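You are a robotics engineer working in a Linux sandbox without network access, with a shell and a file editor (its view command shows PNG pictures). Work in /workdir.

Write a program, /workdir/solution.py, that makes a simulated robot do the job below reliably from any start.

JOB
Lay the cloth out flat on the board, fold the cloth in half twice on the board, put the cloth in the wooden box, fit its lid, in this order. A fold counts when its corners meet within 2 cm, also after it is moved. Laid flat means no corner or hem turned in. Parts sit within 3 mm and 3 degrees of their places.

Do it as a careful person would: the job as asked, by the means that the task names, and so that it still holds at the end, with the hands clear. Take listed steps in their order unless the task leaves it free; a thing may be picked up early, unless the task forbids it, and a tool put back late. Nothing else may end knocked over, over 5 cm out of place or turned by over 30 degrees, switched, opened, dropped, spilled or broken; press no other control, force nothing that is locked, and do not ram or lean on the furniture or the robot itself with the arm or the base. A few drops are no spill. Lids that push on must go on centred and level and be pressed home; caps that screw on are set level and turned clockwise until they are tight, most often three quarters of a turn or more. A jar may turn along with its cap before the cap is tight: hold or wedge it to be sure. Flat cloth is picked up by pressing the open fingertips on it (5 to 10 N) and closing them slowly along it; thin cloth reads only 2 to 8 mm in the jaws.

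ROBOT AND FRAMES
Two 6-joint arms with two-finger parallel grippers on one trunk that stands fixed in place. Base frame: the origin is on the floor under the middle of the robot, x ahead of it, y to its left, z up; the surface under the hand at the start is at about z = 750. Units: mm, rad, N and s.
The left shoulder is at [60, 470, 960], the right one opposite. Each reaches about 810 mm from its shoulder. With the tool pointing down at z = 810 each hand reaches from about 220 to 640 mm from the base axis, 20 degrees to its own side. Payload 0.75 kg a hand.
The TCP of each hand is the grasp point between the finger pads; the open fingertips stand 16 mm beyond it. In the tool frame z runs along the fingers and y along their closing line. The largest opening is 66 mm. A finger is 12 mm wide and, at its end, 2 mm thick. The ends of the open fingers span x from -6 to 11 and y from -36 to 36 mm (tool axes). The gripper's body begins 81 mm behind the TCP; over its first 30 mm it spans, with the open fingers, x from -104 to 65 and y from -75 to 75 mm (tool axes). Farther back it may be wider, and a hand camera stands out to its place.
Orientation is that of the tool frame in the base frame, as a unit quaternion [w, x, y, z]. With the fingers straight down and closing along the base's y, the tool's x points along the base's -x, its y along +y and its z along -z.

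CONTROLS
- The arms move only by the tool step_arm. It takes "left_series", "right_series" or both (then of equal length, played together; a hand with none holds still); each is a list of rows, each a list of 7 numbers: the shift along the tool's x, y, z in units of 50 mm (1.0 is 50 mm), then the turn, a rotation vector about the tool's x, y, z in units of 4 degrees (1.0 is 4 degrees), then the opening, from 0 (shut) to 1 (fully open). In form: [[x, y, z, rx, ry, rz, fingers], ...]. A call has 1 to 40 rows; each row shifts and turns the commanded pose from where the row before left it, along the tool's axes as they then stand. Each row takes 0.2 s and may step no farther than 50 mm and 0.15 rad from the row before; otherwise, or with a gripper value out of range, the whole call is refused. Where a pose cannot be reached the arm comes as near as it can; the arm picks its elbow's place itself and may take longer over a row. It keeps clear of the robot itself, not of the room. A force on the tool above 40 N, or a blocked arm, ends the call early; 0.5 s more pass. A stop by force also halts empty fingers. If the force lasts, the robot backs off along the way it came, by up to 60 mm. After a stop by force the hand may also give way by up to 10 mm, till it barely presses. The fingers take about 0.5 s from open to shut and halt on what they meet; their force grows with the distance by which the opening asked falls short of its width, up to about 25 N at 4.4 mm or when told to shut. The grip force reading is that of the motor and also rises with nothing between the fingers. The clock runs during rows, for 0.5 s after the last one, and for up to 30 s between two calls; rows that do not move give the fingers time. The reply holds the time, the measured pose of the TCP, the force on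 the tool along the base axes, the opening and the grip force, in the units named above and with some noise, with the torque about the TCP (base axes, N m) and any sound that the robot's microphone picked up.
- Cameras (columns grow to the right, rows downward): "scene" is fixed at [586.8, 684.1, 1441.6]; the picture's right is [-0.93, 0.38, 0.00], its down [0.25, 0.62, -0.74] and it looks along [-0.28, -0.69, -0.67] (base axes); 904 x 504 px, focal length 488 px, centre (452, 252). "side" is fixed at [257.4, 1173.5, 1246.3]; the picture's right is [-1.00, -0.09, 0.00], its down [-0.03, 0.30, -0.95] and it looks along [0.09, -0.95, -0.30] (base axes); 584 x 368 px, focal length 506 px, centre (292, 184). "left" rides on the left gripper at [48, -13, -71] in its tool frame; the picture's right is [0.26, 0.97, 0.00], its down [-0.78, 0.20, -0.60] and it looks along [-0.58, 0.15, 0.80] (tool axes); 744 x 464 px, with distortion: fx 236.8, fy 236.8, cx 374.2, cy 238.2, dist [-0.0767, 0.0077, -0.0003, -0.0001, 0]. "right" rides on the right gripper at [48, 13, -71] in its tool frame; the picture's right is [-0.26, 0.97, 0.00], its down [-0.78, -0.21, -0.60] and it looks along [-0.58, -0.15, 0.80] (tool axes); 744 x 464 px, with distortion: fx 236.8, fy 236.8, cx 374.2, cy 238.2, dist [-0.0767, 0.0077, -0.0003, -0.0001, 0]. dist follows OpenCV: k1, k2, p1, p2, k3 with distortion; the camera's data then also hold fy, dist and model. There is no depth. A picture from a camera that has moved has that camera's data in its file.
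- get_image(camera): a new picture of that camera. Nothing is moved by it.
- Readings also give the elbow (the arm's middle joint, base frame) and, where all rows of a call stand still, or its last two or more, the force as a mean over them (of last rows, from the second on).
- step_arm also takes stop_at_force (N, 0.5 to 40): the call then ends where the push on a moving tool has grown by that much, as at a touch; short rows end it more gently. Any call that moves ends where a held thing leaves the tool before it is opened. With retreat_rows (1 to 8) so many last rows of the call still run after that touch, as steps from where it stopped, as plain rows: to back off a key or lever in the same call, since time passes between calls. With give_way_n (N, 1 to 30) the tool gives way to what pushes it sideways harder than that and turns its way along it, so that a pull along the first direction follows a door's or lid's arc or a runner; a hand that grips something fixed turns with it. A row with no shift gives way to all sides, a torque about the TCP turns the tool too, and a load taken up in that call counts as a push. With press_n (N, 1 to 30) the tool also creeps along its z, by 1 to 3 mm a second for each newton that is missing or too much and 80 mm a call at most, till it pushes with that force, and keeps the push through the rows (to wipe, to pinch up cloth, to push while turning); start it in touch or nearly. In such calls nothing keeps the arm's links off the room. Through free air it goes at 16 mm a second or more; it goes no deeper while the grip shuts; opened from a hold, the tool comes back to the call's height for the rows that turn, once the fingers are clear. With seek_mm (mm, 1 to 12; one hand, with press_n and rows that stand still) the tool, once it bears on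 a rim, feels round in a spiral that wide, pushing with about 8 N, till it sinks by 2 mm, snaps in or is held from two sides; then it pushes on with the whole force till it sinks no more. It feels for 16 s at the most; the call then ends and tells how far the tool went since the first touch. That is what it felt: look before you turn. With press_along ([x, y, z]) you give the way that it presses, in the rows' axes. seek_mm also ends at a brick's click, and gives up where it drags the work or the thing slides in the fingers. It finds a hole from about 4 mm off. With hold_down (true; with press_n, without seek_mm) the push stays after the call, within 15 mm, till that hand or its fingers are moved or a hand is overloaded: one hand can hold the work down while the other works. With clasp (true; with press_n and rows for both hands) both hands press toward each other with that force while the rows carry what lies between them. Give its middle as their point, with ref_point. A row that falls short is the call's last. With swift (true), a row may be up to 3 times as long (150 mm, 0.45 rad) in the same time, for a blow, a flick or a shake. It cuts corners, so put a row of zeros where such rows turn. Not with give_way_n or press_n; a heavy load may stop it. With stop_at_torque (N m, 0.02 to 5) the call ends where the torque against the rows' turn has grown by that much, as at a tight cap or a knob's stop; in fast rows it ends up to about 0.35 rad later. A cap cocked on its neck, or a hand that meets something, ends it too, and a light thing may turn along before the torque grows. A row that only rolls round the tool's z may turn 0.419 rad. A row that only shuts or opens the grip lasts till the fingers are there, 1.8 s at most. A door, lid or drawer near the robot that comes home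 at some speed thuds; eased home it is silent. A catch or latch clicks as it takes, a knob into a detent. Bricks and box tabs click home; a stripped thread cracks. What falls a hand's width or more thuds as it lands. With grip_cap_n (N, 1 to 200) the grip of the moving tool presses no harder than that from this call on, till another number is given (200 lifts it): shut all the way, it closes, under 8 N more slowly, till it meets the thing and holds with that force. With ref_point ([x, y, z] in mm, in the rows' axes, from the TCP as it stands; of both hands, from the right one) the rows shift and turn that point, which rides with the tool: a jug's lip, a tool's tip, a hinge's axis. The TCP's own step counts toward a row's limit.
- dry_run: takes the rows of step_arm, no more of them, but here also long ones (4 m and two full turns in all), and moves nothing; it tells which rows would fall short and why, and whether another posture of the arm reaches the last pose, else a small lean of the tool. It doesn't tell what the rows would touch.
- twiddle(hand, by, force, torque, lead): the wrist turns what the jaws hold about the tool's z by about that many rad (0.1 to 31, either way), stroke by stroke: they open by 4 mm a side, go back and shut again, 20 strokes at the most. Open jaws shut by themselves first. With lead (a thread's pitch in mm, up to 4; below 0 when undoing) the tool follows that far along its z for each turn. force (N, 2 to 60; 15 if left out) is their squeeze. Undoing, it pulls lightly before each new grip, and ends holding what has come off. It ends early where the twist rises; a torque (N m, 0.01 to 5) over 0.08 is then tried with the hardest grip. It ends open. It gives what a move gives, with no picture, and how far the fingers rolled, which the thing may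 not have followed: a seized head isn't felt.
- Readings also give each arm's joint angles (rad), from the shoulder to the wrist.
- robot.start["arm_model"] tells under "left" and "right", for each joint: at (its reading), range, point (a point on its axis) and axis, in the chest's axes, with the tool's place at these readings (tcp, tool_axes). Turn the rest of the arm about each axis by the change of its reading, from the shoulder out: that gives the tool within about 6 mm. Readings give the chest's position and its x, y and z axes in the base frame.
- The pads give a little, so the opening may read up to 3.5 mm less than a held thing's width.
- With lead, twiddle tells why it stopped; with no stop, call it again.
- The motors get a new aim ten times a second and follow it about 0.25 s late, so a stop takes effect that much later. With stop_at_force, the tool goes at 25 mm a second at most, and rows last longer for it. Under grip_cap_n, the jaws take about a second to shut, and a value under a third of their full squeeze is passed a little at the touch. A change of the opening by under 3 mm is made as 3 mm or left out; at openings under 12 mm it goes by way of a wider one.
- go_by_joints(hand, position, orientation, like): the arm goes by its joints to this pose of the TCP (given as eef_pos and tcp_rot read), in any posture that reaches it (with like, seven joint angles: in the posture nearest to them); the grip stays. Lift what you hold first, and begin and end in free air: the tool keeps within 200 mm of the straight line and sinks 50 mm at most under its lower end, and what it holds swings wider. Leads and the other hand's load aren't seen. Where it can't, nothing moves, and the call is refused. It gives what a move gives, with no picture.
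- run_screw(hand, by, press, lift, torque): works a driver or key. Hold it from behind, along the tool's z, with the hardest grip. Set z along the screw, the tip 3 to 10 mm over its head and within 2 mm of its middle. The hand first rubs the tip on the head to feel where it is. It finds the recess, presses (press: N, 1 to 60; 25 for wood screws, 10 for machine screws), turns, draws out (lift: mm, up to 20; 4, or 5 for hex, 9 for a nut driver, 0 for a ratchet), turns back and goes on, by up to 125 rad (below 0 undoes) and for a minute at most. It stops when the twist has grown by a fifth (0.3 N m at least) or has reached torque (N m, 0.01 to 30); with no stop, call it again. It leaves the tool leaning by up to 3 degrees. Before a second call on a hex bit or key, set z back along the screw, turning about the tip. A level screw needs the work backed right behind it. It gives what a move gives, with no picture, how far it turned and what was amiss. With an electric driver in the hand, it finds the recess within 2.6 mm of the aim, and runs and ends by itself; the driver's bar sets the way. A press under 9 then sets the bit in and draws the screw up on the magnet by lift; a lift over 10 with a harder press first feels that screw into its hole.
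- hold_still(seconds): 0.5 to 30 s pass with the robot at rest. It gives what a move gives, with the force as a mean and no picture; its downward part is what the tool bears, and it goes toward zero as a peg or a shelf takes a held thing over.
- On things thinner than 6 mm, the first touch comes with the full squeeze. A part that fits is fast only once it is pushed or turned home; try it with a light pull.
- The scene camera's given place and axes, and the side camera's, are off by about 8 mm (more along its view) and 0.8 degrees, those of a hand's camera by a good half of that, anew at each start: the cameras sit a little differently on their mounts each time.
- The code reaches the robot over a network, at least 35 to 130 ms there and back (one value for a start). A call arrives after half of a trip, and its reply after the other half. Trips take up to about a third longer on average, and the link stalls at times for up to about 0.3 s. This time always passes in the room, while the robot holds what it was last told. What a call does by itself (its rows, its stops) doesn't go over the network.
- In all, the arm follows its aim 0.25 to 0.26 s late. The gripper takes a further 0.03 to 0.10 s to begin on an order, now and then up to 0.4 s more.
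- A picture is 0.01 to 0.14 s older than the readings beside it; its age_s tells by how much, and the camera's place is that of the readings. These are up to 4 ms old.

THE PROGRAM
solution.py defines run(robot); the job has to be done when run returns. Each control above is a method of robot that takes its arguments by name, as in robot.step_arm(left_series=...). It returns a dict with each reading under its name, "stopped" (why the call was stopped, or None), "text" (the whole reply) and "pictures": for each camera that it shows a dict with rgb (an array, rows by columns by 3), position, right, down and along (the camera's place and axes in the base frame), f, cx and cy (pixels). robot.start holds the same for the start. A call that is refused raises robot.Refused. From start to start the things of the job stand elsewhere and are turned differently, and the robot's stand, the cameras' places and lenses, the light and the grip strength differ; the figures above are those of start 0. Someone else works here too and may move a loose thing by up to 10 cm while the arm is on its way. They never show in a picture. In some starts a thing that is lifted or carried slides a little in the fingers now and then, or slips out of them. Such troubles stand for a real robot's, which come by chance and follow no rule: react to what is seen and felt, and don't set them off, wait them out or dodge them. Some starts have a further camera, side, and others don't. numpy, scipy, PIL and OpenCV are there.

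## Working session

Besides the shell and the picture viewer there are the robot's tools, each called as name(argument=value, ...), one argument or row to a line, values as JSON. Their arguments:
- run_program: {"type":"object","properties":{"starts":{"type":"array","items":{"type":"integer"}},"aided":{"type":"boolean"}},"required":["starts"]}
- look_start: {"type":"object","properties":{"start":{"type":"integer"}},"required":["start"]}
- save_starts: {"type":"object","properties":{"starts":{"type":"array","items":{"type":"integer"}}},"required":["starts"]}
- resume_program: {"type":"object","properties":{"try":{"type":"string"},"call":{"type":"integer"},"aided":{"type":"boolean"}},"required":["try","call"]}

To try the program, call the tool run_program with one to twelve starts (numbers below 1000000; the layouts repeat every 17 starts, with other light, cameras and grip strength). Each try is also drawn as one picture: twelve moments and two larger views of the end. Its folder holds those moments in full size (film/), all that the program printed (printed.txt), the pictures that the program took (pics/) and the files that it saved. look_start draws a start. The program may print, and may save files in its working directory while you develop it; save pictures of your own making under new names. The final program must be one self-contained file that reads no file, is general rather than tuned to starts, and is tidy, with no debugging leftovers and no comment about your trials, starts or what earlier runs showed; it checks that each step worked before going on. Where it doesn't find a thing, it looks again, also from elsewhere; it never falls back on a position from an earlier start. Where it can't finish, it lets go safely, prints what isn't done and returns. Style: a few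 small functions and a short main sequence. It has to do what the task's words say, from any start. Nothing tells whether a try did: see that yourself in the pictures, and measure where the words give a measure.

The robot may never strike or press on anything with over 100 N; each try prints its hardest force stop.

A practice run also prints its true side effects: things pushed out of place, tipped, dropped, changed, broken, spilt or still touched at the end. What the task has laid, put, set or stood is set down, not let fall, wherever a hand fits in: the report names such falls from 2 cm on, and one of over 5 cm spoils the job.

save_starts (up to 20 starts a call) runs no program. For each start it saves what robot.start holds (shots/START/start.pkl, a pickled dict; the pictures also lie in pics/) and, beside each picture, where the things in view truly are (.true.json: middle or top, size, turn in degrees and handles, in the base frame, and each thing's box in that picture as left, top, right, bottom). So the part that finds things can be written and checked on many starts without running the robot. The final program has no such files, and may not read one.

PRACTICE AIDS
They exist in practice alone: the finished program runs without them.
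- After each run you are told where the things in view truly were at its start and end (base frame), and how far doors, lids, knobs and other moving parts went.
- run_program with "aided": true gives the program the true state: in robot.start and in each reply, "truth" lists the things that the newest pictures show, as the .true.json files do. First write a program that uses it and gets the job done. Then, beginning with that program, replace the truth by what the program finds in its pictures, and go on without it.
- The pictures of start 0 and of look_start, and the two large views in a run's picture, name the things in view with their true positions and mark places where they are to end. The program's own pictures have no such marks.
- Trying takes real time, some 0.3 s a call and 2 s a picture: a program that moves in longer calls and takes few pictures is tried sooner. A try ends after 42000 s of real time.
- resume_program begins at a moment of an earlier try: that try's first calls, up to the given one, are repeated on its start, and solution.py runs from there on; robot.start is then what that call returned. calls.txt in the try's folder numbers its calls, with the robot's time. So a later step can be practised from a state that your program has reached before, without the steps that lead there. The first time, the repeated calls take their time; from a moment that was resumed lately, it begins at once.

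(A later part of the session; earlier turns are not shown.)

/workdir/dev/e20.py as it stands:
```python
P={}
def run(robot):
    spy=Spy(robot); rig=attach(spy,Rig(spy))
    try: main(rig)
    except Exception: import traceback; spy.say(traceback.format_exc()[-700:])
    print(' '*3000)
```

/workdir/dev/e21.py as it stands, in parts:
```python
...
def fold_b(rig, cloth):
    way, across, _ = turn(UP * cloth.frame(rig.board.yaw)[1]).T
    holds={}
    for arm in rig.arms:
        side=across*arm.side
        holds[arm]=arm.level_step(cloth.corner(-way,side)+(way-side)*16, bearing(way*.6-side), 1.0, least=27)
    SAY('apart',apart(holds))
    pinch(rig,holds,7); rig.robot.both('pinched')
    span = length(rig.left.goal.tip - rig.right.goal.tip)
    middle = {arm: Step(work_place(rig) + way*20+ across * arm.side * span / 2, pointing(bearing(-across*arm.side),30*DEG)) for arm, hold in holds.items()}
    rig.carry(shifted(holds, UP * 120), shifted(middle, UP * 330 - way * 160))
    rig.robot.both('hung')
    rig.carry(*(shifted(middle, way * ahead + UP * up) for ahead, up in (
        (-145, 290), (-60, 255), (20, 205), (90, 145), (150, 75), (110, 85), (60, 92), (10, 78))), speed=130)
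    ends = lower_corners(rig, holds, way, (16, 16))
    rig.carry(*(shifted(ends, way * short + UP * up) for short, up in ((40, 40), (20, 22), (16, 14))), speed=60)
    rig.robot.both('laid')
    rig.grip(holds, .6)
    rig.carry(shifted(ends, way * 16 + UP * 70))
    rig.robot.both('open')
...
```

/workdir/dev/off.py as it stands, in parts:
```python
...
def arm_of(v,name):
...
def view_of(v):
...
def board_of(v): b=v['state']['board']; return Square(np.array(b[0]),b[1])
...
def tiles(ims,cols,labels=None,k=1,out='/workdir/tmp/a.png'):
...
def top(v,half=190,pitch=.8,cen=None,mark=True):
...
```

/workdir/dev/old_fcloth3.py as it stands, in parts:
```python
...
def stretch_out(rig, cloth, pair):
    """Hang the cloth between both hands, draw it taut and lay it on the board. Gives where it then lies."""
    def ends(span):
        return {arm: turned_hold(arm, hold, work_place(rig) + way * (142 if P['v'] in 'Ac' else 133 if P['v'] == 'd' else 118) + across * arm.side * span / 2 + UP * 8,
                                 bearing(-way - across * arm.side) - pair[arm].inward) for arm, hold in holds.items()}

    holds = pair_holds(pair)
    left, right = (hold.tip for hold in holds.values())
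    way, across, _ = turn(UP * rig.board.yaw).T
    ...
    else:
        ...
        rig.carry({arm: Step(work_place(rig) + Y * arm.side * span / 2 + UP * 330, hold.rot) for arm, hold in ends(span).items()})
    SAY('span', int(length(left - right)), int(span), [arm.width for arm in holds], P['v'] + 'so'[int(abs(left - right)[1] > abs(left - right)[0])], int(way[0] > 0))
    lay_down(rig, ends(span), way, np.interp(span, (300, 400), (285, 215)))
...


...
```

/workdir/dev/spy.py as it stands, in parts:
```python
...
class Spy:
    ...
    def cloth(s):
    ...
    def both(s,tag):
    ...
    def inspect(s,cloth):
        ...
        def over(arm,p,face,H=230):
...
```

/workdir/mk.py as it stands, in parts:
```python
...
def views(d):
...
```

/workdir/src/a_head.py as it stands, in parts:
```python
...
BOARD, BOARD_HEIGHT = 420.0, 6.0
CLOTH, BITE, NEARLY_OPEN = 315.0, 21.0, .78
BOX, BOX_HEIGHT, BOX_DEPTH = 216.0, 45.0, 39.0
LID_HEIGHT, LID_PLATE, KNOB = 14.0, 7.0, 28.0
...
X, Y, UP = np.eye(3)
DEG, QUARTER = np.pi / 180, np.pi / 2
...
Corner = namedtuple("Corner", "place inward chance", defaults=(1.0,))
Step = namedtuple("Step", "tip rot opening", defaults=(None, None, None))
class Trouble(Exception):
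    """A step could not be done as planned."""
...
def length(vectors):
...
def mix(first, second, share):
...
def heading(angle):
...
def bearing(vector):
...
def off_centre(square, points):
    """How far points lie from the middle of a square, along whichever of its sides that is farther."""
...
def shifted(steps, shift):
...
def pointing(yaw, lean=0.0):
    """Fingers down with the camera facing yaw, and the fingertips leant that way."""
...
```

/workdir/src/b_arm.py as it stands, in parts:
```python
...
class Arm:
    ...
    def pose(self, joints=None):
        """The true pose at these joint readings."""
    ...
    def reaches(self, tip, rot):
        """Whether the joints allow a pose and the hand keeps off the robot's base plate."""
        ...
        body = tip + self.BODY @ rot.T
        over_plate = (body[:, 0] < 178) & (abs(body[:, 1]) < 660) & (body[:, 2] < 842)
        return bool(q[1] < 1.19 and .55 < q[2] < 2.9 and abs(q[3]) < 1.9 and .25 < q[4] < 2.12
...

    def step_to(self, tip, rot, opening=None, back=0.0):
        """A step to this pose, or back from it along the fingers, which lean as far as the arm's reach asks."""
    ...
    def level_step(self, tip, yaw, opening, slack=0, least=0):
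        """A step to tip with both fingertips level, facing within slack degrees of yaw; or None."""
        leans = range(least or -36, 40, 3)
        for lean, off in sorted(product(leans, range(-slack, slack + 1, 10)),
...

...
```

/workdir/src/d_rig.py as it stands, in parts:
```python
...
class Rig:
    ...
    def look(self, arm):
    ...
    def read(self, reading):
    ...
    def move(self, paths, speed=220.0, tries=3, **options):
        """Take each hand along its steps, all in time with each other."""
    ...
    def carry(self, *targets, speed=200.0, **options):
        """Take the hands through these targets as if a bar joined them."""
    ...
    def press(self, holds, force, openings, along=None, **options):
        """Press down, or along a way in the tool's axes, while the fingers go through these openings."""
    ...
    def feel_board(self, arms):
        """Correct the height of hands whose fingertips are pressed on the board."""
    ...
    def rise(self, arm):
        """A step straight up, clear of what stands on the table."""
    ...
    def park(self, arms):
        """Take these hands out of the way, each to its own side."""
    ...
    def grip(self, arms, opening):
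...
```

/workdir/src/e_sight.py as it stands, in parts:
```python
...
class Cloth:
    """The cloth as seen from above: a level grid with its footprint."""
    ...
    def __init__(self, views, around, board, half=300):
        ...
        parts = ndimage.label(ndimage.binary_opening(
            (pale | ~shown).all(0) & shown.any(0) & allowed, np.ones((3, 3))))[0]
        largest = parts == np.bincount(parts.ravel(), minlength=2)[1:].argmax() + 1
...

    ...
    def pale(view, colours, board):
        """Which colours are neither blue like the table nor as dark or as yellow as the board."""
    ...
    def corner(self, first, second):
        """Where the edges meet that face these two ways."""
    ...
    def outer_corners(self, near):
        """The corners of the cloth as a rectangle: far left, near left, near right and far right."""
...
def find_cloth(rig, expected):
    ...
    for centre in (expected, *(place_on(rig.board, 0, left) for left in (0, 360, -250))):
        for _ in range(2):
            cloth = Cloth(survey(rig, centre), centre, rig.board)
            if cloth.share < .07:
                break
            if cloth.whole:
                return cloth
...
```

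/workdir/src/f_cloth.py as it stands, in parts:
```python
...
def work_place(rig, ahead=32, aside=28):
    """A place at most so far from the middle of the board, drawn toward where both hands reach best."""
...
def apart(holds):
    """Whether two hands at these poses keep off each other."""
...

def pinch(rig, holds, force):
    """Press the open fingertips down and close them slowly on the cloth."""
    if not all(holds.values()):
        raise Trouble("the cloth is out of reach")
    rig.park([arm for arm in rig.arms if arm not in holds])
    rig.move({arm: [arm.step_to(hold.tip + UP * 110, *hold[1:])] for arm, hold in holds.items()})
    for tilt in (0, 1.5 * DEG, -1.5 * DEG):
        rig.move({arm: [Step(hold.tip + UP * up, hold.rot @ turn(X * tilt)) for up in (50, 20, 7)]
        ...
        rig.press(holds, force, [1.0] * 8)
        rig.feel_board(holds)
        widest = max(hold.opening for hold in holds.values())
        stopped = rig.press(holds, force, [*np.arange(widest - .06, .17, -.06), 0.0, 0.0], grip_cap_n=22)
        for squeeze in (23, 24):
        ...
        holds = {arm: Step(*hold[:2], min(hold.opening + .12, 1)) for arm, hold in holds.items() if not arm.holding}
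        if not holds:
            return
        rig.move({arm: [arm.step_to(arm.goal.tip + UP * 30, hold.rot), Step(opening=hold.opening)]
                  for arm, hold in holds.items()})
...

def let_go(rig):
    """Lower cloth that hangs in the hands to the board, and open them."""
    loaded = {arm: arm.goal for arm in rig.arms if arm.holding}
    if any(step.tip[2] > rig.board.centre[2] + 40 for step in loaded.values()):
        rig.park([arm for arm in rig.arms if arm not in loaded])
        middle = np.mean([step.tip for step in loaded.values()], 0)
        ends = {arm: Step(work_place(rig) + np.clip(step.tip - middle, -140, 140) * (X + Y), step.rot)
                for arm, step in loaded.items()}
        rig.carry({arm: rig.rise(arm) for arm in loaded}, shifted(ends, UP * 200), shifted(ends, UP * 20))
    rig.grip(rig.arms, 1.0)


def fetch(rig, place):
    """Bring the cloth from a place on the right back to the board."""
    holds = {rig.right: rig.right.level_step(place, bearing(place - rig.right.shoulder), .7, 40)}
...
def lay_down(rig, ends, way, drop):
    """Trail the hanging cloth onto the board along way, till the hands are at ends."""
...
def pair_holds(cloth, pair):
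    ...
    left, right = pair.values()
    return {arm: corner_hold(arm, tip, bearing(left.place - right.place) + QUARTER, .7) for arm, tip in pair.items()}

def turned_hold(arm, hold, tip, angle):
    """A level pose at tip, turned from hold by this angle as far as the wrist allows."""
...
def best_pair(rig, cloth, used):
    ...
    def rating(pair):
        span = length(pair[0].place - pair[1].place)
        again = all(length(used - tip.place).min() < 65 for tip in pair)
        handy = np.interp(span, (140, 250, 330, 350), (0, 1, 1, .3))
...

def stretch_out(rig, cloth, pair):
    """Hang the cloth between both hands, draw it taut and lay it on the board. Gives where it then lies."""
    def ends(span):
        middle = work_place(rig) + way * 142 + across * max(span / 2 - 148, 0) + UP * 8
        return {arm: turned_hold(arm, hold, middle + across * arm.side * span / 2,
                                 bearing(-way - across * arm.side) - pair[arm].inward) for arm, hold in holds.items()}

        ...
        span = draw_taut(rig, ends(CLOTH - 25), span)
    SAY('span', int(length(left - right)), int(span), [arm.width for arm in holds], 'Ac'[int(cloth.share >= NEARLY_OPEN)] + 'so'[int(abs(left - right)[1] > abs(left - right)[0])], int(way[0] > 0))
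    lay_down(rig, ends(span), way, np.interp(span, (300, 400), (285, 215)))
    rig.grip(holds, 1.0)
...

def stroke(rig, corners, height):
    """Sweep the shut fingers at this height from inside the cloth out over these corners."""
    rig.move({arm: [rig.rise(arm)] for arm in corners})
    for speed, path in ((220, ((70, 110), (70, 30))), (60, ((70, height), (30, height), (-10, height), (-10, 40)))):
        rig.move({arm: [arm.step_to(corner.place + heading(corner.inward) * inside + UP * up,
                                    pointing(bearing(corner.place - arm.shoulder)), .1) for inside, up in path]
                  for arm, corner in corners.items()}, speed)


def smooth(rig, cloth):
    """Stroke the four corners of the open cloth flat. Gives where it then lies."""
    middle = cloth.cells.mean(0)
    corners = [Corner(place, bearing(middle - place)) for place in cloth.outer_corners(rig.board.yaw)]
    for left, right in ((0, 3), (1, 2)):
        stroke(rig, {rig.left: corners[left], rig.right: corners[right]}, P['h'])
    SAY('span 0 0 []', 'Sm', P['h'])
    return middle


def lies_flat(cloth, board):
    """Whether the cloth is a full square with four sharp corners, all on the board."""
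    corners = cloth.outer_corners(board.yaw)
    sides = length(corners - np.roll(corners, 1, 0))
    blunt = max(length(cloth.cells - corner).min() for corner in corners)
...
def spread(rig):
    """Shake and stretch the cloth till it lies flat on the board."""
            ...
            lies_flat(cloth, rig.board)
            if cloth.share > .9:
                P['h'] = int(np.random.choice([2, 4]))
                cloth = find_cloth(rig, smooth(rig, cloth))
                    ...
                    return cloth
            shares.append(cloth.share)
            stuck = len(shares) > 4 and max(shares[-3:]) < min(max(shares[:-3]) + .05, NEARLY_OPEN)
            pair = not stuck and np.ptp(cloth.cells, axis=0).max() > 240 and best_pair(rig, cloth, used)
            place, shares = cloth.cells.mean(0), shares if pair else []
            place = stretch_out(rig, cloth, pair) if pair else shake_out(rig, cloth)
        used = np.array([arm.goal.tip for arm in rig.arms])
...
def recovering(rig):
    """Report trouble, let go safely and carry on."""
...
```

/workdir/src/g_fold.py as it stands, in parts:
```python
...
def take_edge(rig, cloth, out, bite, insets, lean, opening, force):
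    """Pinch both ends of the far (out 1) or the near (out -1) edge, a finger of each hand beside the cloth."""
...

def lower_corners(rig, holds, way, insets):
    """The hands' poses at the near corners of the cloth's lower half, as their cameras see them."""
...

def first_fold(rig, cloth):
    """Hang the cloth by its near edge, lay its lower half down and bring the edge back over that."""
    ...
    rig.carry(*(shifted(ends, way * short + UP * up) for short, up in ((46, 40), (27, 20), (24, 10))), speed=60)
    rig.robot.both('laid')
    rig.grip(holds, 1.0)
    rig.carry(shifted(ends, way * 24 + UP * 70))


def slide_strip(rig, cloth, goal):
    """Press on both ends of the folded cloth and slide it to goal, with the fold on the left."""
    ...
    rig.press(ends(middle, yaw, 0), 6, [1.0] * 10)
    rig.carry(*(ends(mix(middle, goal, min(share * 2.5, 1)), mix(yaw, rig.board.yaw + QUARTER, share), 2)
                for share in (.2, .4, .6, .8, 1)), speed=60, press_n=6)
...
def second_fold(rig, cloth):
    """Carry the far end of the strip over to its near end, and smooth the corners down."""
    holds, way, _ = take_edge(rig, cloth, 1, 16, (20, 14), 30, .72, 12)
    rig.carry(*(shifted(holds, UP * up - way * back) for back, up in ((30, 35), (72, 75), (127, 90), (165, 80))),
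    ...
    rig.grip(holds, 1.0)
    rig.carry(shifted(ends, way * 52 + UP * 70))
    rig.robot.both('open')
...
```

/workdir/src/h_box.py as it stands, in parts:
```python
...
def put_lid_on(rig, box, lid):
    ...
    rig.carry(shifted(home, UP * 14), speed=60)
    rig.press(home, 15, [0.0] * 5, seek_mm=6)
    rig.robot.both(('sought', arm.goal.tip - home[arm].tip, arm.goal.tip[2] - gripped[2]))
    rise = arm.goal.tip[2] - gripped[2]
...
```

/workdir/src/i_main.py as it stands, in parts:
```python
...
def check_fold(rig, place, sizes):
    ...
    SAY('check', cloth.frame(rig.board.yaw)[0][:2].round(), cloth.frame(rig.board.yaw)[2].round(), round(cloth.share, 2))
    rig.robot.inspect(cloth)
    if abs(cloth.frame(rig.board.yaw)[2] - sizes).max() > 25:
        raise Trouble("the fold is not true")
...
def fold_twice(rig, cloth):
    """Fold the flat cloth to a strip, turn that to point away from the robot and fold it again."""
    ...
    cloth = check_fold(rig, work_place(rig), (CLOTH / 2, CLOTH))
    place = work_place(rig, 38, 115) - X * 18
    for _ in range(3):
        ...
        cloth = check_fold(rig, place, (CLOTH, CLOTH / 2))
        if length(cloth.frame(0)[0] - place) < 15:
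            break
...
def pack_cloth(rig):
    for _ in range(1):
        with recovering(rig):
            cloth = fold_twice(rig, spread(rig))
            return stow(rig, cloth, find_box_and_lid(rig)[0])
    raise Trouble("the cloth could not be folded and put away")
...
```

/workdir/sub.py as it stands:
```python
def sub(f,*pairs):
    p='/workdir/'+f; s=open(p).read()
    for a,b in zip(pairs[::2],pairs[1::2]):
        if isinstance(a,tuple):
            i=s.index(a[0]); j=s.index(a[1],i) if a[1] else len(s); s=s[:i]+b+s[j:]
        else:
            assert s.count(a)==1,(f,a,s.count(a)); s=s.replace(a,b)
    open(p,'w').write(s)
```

resume_program(
  try="039_start2",
  call=173,
  aided=true,
)

```text
start 2: the program ran to its end; ended at 328 s after 6 calls; force stops 0; side effects: none; picture: runs/051_start2/film.png
truly, at the start (base frame, mm): cloth middle [427.0, 351.0, 755.0], its own corners [[405.0, 417.0, 734.0], [342.0, 364.0, 741.0], [535.0, 308.0, 734.0], [442.0, 409.0, 734.0]], 22% lying open; board top [421.0, -32.0, 739.0], turned -91.0 degrees; cloth box top [324.0, -381.0, 739.0], turned -91.0 degrees; wooden lid middle [600.0, -383.0, 755.0], turned -117.0 degrees; wooden box middle [324.0, -381.0, 755.0], turned -91.0 degrees
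truly, at the end (base frame, mm): cloth middle [430.0, -8.0, 742.0], its own corners [[588.0, -83.0, 744.0], [587.0, -85.0, 740.0], [271.0, -76.0, 744.0], [273.0, -71.0, 745.0]], 51% lying open; board top [421.0, -32.0, 739.0], turned -91.0 degrees; cloth box top [324.0, -381.0, 739.0], turned -91.0 degrees; wooden lid middle [600.0, -383.0, 755.0], turned -117.0 degrees; wooden box middle [324.0, -381.0, 755.0], turned -91.0 degrees
```

```bash
cd /workdir && d=$(ls runs | tail -1); ./pp $d; python3 tmp/v3.py $d 0 999
```

```text
#179 t=327.8 start [[588,-83,744],[587,-85,740],[271,-76,744],[273,-71,745]] o0.51 ^756.0
#179 t=327.8 Traceback (most recent call last):
 File "solution.py",line 1178,in run
 fold_b(rig,cloth)
 ~~~~~~^^^^^^^^^^^
 File "solution.py",line 1160,in fold_b
 SAY('apart',apart(holds))
 ~~~~~^^^^^^^
 File "solution.py",line 613,in apart
 (first,first_rot,_),(second,second_rot,_) = holds.values()
 ^^^^^^^^^^^^^^^^^^^^^
TypeError: cannot unpack non-iterable NoneType object
 [[588,-83,744],[587,-85,740],[271,-76,744],[273,-71,745]] o0.51 ^756.0
```

View /workdir/tmp/a.png

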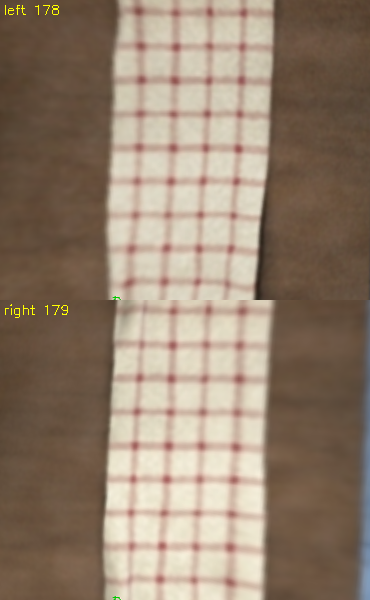

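```bash
cd /workdir && cat > tmp/r1.py <<'E'
exec(open('/workdir/dev/off.py').read())
v=next(mk.views('039_start2')); L,R=arm_of(v,'left'),arm_of(v,'right')
for f in (45,60,75,90):
    for lean in (12,18,24,30,36):
        ok=[x for x in range(240,400,5) if all(a.reaches(np.array([x,-8+a.side*63,731.]),pointing(-a.side*f*DEG,lean*DEG)) for a in (L,R))]
        sp=[s for s in range(80,260,4) if apart({a:Step(np.array([300,a.side*s/2,740.]),pointing(-a.side*f*DEG,lean*DEG)) for a in (L,R)})]
        print(f,lean,'xmin',ok[:1],'span',sp[0],end=' | ')
    print()
E
python3 tmp/r1.py
```

```text
45 12 xmin [270] span 172 | 45 18 xmin [275] span 152 | 45 24 xmin [335] span 136 | 45 30 xmin [] span 116 | 45 36 xmin [] span 92 | 
60 12 xmin [270] span 188 | 60 18 xmin [275] span 164 | 60 24 xmin [355] span 140 | 60 30 xmin [] span 116 | 60 36 xmin [] span 92 | 
75 12 xmin [265] span 192 | 75 18 xmin [270] span 168 | 75 24 xmin [305] span 140 | 75 30 xmin [355] span 112 | 75 36 xmin [345] span 84 | 
90 12 xmin [255] span 184 | 90 18 xmin [255] span 160 | 90 24 xmin [255] span 132 | 90 30 xmin [255] span 104 | 90 36 xmin [255] span 80 | 
```

```bash
cd /workdir && python3 - <<'E'
from sub import sub
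sub('dev/e21.py',('    holds={}\n',"    SAY('apart'"),'''    holds={rig.left: rig.left.level_step(cloth.corner(-way,across)+way*15-across*20, bearing(-across), .72, least=36),
           rig.right: rig.right.level_step(cloth.corner(-way,-across)+(way+across)*16, bearing(way+across), 1.0, least=18)}
''','(16, 16))\n','(20, 16))\n    ends[rig.left]=Step(ends[rig.left].tip+way*12,ends[rig.left].rot)\n')
E
./mk.py dev/e21.py 039_start2 173
```

```text
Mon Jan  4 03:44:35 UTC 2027
```

resume_program(
  try="039_start2",
  call=173,
  aided=true,
)

```text
start 2: the program ran to its end; ended at 381 s after 42 calls; force stops 0; side effects: none; picture: runs/052_start2/film.png
truly, at the start (base frame, mm): cloth middle [427.0, 351.0, 755.0], its own corners [[405.0, 417.0, 734.0], [342.0, 364.0, 741.0], [535.0, 308.0, 734.0], [442.0, 409.0, 734.0]], 22% lying open; board top [421.0, -32.0, 739.0], turned -91.0 degrees; cloth box top [324.0, -381.0, 739.0], turned -91.0 degrees; wooden lid middle [600.0, -383.0, 755.0], turned -117.0 degrees; wooden box middle [324.0, -381.0, 755.0], turned -91.0 degrees
truly, at the end (base frame, mm): cloth middle [426.0, 16.0, 749.0], its own corners [[359.0, -109.0, 748.0], [317.0, 104.0, 740.0], [469.0, 120.0, 744.0], [358.0, -87.0, 742.0]], 34% lying open; board top [421.0, -32.0, 739.0], turned -91.0 degrees; cloth box top [324.0, -381.0, 739.0], turned -91.0 degrees; wooden lid middle [600.0, -383.0, 755.0], turned -117.0 degrees; wooden box middle [324.0, -381.0, 755.0], turned -91.0 degrees
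```

```bash
cd /workdir && d=$(ls runs | tail -1); ./pp $d; python3 tmp/v3.py $d 180 999
```

```text
#179 t=327.8 start [[588,-83,744],[587,-85,740],[271,-76,744],[273,-71,745]] o0.51 ^756.0
#179 t=327.8 apart True [[588,-83,744],[587,-85,740],[271,-76,744],[273,-71,745]] o0.51 ^756.0
#187 t=339.6 pinched [(11.4,([297,50,740])),(8.7,([283,-52,740]))] [[573,-89,742],[574,-88,740],[269,-66,750],[271,-62,755]] o0.45 ^764.0
#193 t=346.3 hung [(11.4,([ 283,54,1066])),(1.5,([ 278,-47,1066]))] [[244,-57,794],[266,56,740],[289,149,944],[278,-61,1072]] o0.16 ^1090.0
#196 t=354.4 lower [([356. ,48.5,739. ]),([355.4,-73.5,739. ])] [[359,-106,748],[316,103,740],[494,124,745],[448,-71,823]] o0.38 ^841.0
#200 t=358.1 laid [(11.4,([381,43,753])),(1.5,([368,-70,756]))] [[359,-106,748],[316,103,740],[469,121,746],[361,-80,763]] o0.32 ^780.0
#205 t=361.0 open [(39.5,([382,48,808])),(39.5,([371,-74,809]))] [[359,-107,749],[317,104,740],[467,120,745],[375,-77,742]] o0.33 ^780.0
#215 t=380.8 stroked [[359,-109,748],[317,104,740],[469,120,744],[358,-87,742]] o0.34 ^781.0
```

View /workdir/tmp/a.png

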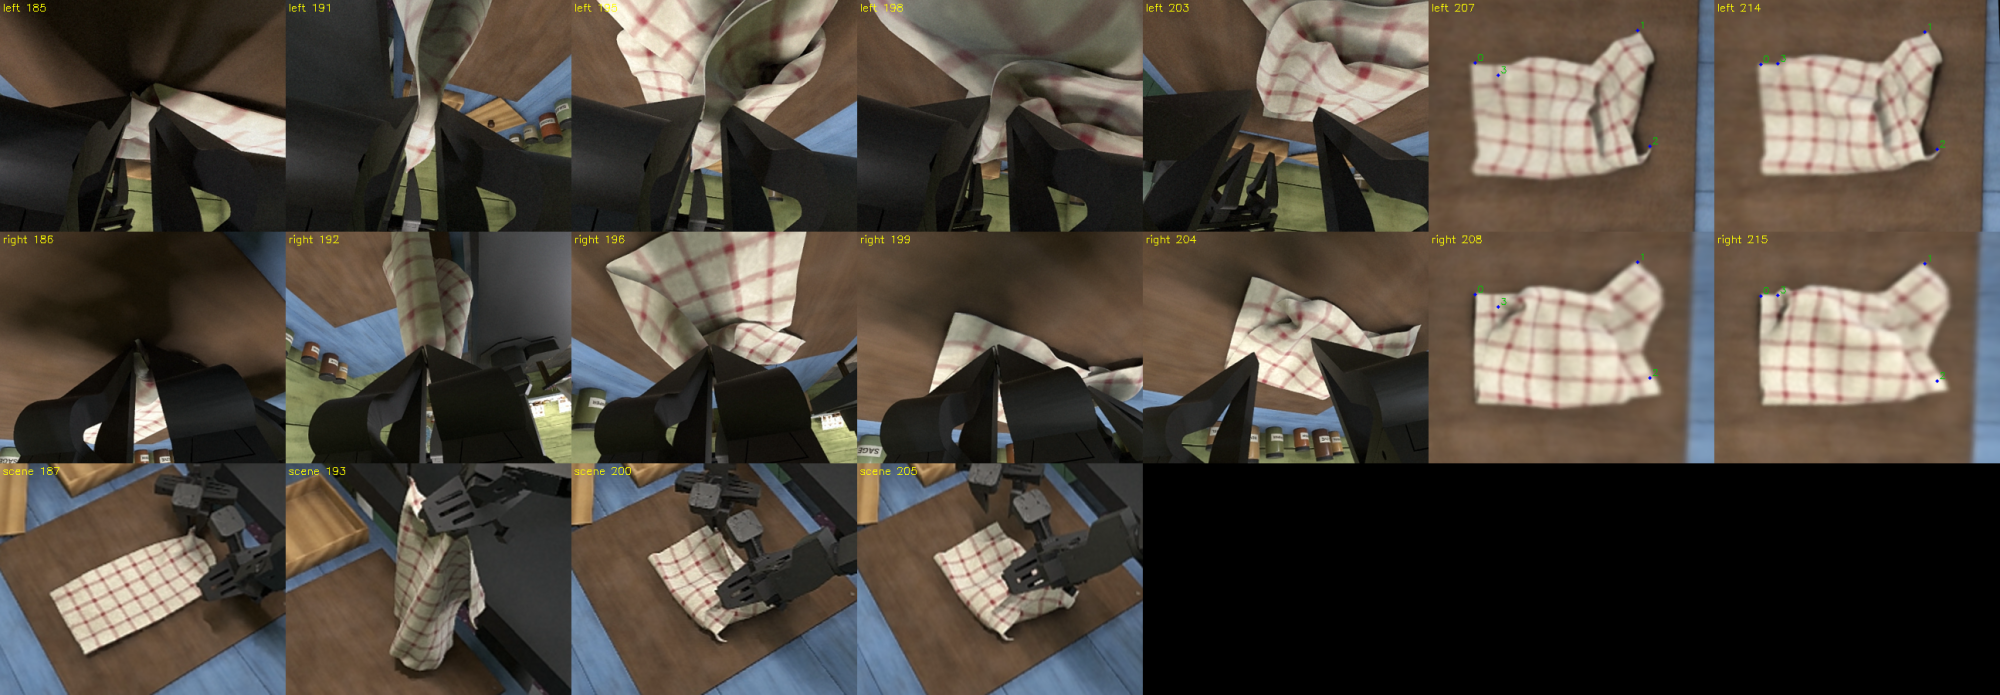

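```bash
cd /workdir && python3 - <<'E'
from sub import sub
sub('dev/e21.py',('    way, across, _ = turn',"    span = length"),'''    holds,way,across=take_edge(rig, cloth, -1, 16, (20, 14), 30, .72, 12)
''','(20, 16))\n    ends[rig.left]=Step(ends[rig.left].tip+way*12,ends[rig.left].rot)\n','(20, 14))\n','((40, 40), (20, 22), (16, 14))','((50, 40), (32, 22), (28, 14))','way * 16 + UP * 70','way * 28 + UP * 70')
E
./mk.py dev/e21.py 039_start2 173
```

```text
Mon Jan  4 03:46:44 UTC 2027
```

resume_program(
  try="039_start2",
  call=173,
  aided=true,
)

```text
start 2: the program ran to its end; ended at 378 s after 41 calls; force stops 0; side effects: none; picture: runs/053_start2/film.png
truly, at the start (base frame, mm): cloth middle [427.0, 351.0, 755.0], its own corners [[405.0, 417.0, 734.0], [342.0, 364.0, 741.0], [535.0, 308.0, 734.0], [442.0, 409.0, 734.0]], 22% lying open; board top [421.0, -32.0, 739.0], turned -91.0 degrees; cloth box top [324.0, -381.0, 739.0], turned -91.0 degrees; wooden lid middle [600.0, -383.0, 755.0], turned -117.0 degrees; wooden box middle [324.0, -381.0, 755.0], turned -91.0 degrees
truly, at the end (base frame, mm): cloth middle [409.0, -19.0, 746.0], its own corners [[343.0, -108.0, 748.0], [324.0, -71.0, 740.0], [331.0, -83.0, 744.0], [331.0, -85.0, 745.0]], 27% lying open; board top [421.0, -32.0, 739.0], turned -91.0 degrees; cloth box top [324.0, -381.0, 739.0], turned -91.0 degrees; wooden lid middle [600.0, -383.0, 755.0], turned -117.0 degrees; wooden box middle [324.0, -381.0, 755.0], turned -91.0 degrees
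```

```bash
cd /workdir && d=$(ls runs | tail -1); ./pp $d; python3 tmp/v3.py $d 180 999
```

```text
#179 t=327.8 start [[588,-83,744],[587,-85,740],[271,-76,744],[273,-71,745]] o0.51 ^756.0
#186 t=339.1 pinched [(11.4,([303,53,739])),(5.3,([299,-51,741]))] [[576,-90,742],[576,-89,740],[301,-67,747],[298,-69,751]] o0.45 ^763.0
#192 t=344.4 hung [(11.4,([ 283,56,1066])),(3.8,([ 277,-49,1066]))] [[261,-91,794],[273,-75,780],[277,-67,1072],[275,-67,1078]] o0.07 ^1089.0
#195 t=352.6 lower [([329.9,45.7,739. ]),([327.1,-68.1,739. ])] [[350,-110,748],[330,-74,741],[448,-75,822],[447,-76,828]] o0.31 ^838.0
#199 t=356.2 laid [(11.4,([359,44,754])),(3.8,([357,-68,754]))] [[343,-108,749],[324,-71,741],[359,-85,760],[357,-86,766]] o0.26 ^776.0
#204 t=358.7 open [(39.5,([358,45,813])),(39.5,([357,-67,810]))] [[343,-109,748],[324,-71,740],[332,-83,744],[334,-85,746]] o0.27 ^763.0
#214 t=378.0 stroked [[343,-108,748],[324,-71,740],[331,-83,744],[331,-85,745]] o0.27 ^763.0
```

View /workdir/tmp/a.png

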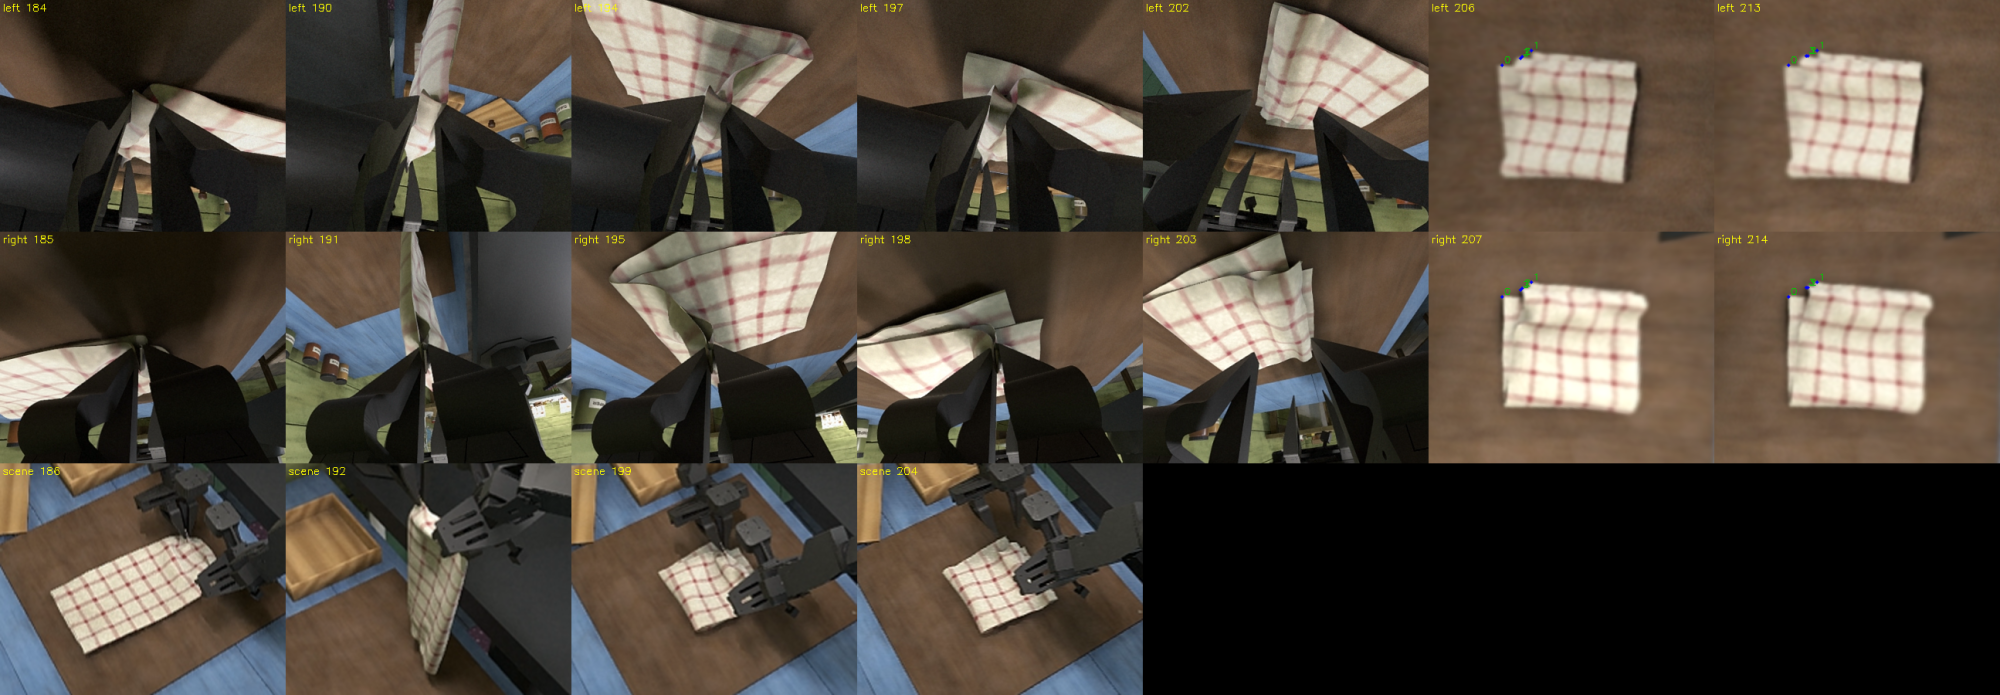

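```bash
cd /workdir
cat > tmp/m1.py <<'E'
exec(open('/workdir/dev/off.py').read())
ims=[];L=[]
for d in sys.argv[1:]:
  for v in mk.views(d):
    if 'lower_corners' in v['where']:
        a=arm_of(v,v['cam']); B=board_of(v); cen=a.pose()[0]-X*130; cen[2]=B.centre[2]+2
        C=Cloth([view_of(v)],cen,B,100); im=top(v,100,.7,cen); f=lambda x:tuple(int(k) for k in (((x-cen)[:2]+100)/.7)[::-1])
        for x in C.points[C.mask&~ndimage.binary_erosion(C.mask)]: cv2.circle(im,f(x),0,(0,255,0),-1)
        cv2.circle(im,f(C.corner(-heading(B.yaw),heading(B.yaw+QUARTER)*a.side)),3,(0,0,255),1)
        ims.append(im); L.append(f"{d} {v['cam']} {v['n']}")
tiles(ims,6,L)
E
python3 tmp/m1.py 050_start{3,0,2,10}
```

```text
(no output)
```

View /workdir/tmp/a.png

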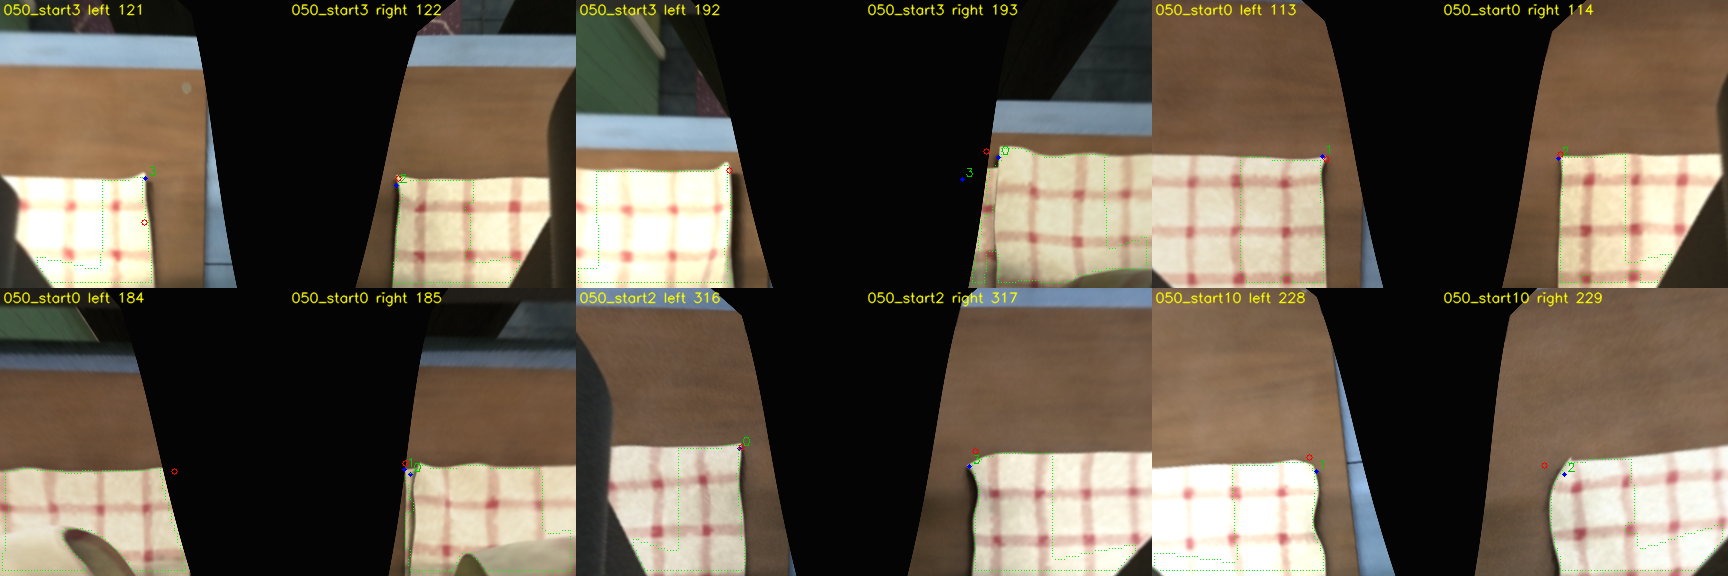

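```bash
cd /workdir && python3 - <<'E'
from sub import sub
sub('src/e_sight.py','(pale | ~shown).all(0) & shown.any(0) & allowed','(pale | ~shown).all(0) & pale.any(0) & allowed')
sub('src/b_arm.py','(body[:, 2] < 842)','(body[:, 2] < 852)','leans = range(least or -36, 40, 3)','leans = range(least or -36, 46, 3)')
sub('src/f_cloth.py',
('def let_go(rig):','def fetch'),
'''def let_go(rig):
    """Lower cloth that hangs in the hands to the board, and open them."""
    loaded = {arm: arm.goal for arm in rig.arms if arm.holding}
    if any(step.tip[2] > rig.board.centre[2] + 40 for step in loaded.values()):
        middle = np.mean([step.tip for step in loaded.values()], 0)
        ends = {arm: Step(work_place(rig) + np.clip(step.tip - middle, -140, 140) * (X + Y), step.rot)
                for arm, step in loaded.items()}
        with suppress(Trouble):
            rig.park([arm for arm in rig.arms if arm not in loaded])
            rig.carry({arm: rig.rise(arm) for arm in loaded}, shifted(ends, UP * 150), shifted(ends, UP * 20))
    rig.grip(rig.arms, 1.0)


''',
'''    rig.move({arm: [arm.step_to(hold.tip + UP * 110, *hold[1:])] for arm, hold in holds.items()})
''','''    rig.move({arm: [arm.step_to(hold.tip + UP * 110, *hold[1:])] for arm, hold in holds.items()}, tries=1)
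    pressed = {}
''',
'''        rig.feel_board(holds)
''','''        rig.feel_board(holds)
        pressed.update({arm: Step(arm.goal.tip, hold.rot) for arm, hold in holds.items()})
''',
'''        if not holds:
            return
''','''        if not holds:
            return pressed
''',
'close them slowly on the cloth."""','close them slowly on the cloth. Gives where they were pressed."""',
"bearing(left.place - right.place) + QUARTER, .7)","bearing(left.place - right.place) + QUARTER * (P['v'] != 'g'), .7)",
"""        middle = work_place(rig) + way * 142 + across * max(span / 2 - 148, 0) + UP * 8
        return {arm: turned_hold(arm, hold, middle + across * arm.side * span / 2,
                                 bearing(-way - across""",
"""        middle = work_place(rig) - X * 6 + across * max(span / 2 - 148, 0)
        middle += UP * 20 - way * 112 if turn_over else UP * 8 + way * 137
        return {arm: turned_hold(arm, hold, middle + across * arm.side * span / 2,
                                 bearing(-way - across""",
"def stretch_out(rig, cloth, pair):","def stretch_out(rig, cloth, pair, turn_over):",
"'Ac'[int(cloth.share >= NEARLY_OPEN)] + 'so'","P['v'] + 'so'",
"lay_down(rig, ends(span), way, np.interp(span, (300, 400), (285, 215)))","lay_down(rig, ends(span), -way if turn_over else way, np.interp(span, (300, 400), (285, 215)))",
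('def stroke(rig','def lies_flat'),
'''def stroke(rig, corners, height):
    """Sweep the shut fingers at this height from inside the cloth out over these corners."""
    ends = {arm: arm.level_step(corner.place - heading(corner.inward) * 10, -arm.side * 20 * DEG, .1, 40)
            for arm, corner in corners.items()}
    if all(ends.values()):
        rig.move({arm: [rig.rise(arm)] for arm in corners})
        for speed, path in ((220, ((80, 110), (80, 30))), (60, ((80, height), (40, height), (0, height), (0, 40)))):
            rig.move({arm: [arm.step_to(end.tip + heading(corners[arm].inward) * inside + UP * up, *end[1:])
                            for inside, up in path] for arm, end in ends.items()}, speed)


def smooth(rig, cloth):
    """Stroke the four corners of the open cloth flat. Gives where it then lies."""
    middle = cloth.cells.mean(0)
    corners = [Corner(place, bearing(middle - place)) for place in cloth.outer_corners(rig.board.yaw)]
    for pair in (corners[::3], corners[1:3]):
        if off_centre(rig.board, pair[1].place) < BOARD / 2:
            stroke(rig, dict(zip(rig.arms, pair)), P['h'])
    SAY('span 0 0 []', 'Sm', P['h'])
    return middle


''',
"if cloth.share > .9:\n                P['h'] = int(np.random.choice([2, 4]))","if cloth.share > NEARLY_OPEN:\n                P['h'] = int(np.random.choice([2, 4]))",
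"            shares.append(cloth.share)\n","            P['v'] = 'A' if cloth.share < NEARLY_OPEN else 'ffggc'[np.random.randint(5)]\n            shares.append(cloth.share)\n",
"stretch_out(rig, cloth, pair) if","stretch_out(rig, cloth, pair, P['v'] in 'fg') if",
"again = all(length(used - tip.place).min() < 65 for tip in pair)","again = cloth.share < NEARLY_OPEN and all(length((used - tip.place)[:, :2]).min() < 65 for tip in pair)")
sub('src/g_fold.py',
"""    pinch(rig, holds, force)
    rig.robot.both('pinched')
    return holds, way, across
""","""    pressed = pinch(rig, holds, force)
    rig.robot.both(('pinched', [pressed[arm].tip - holds[arm].tip for arm in holds]))
    return holds, {arm: (pressed[arm].tip - hold.tip) * (X + Y) for arm, hold in holds.items()}, way, across
""",
('def lower_corners','def slide_strip'),
'''def lower_corner(rig, arm, way):
    """The near corner of the cloth's lower half, as the camera of the hand that carries the upper half sees it."""
    side = np.cross(UP, way) * arm.side
    part = Cloth([rig.look(arm)], arm.goal.tip - way * 118, rig.board, 100)
    if part.share < .01:
        raise Trouble("the lower half of the cloth is not in view")
    SAY('lower', part.corner(-way, side))
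    return Corner(part.corner(-way, side), bearing(way - side))


def first_fold(rig, cloth):
    """Hang the cloth by its near edge, lay its lower half down and bring the edge back over that."""
    holds, drift, way, across = take_edge(rig, cloth, -1, 14, (14, 14), 9, .66, 8)
    span = length(rig.left.goal.tip - rig.right.goal.tip)
    middle = {arm: Step(work_place(rig) + across * arm.side * span / 2, hold.rot) for arm, hold in holds.items()}
    rig.carry(shifted(holds, UP * 120), shifted(middle, UP * 324 - way * 160))
    rig.carry(*(shifted(middle, way * ahead + UP * up) for ahead, up in (
        (-145, 284), (-60, 250), (20, 200), (90, 140), (150, 75), (110, 85), (60, 92), (-15, 68))), speed=130)
    lower = {arm: lower_corner(rig, arm, way) for arm in holds}
    ends = {arm: Step(lower[arm].place - across * arm.side * 14 + drift[arm], hold.rot) for arm, hold in holds.items()}
    rig.carry(*(shifted(ends, way * short + UP * up) for short, up in ((46, 40), (29, 20), (26, 10))), speed=60)
    rig.robot.both('laid')
    rig.grip(holds, 1.0)
    rig.robot.both('open')
    stroke(rig, lower, 5)


''',
"mix(yaw, rig.board.yaw + QUARTER, share)","mix(yaw, QUARTER, share)",
('    holds, way, _ = take_edge(rig, cloth, 1',"    rig.robot.both('laid')\n    rig.grip(holds, 1.0)\n    rig.carry(shifted(ends, way * 52"),
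'''    holds, drift, way, across = take_edge(rig, cloth, 1, 18, (20, 14), 30, .72, 12)
    rig.carry(*(shifted(holds, UP * up - way * back) for back, up in ((30, 35), (72, 75), (127, 90), (185, 65))),
              speed=120)
    end = lower_corner(rig, rig.right, way).place + across * 14 + drift[rig.right] * (Y - X)
    ends = shifted(holds, end - holds[rig.right].tip)
    rig.carry(shifted(ends, way * 46 + UP * 28), speed=120)
''',"way * 52 + UP * 70","way * 46 + UP * 70")
sub('src/h_box.py',"    rig.press(home, 15, [0.0] * 5, seek_mm=6)\n","""    rig.press(home, 15, [0.0] * 12)
    SAY('pressed', arm.goal.tip[2] - gripped[2])
    if arm.goal.tip[2] - gripped[2] > BOX_HEIGHT - LID_PLATE + 4:
        rig.press(home, 15, [0.0] * 5, seek_mm=6)
""")
sub('src/i_main.py','''    rig.robot.inspect(cloth)
    first_fold''','    first_fold',"- X * 18","- X * 28","- place) < 15","- place) < 12",
"    rig.robot.inspect(cloth)\n","    if max(sizes) < CLOTH: rig.robot.inspect(cloth)\n",
"""    for _ in range(1):
        with recovering(rig):
            cloth = fold_twice(rig, spread(rig))
""","""    for _ in range(2):
        with recovering(rig):
            cloth = fold_twice(rig, spread(rig))
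            if _ == 0 and rig.robot.t < 600: continue
""")
E
./mk.py dev/e20.py
```

```text
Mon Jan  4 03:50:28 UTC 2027
```

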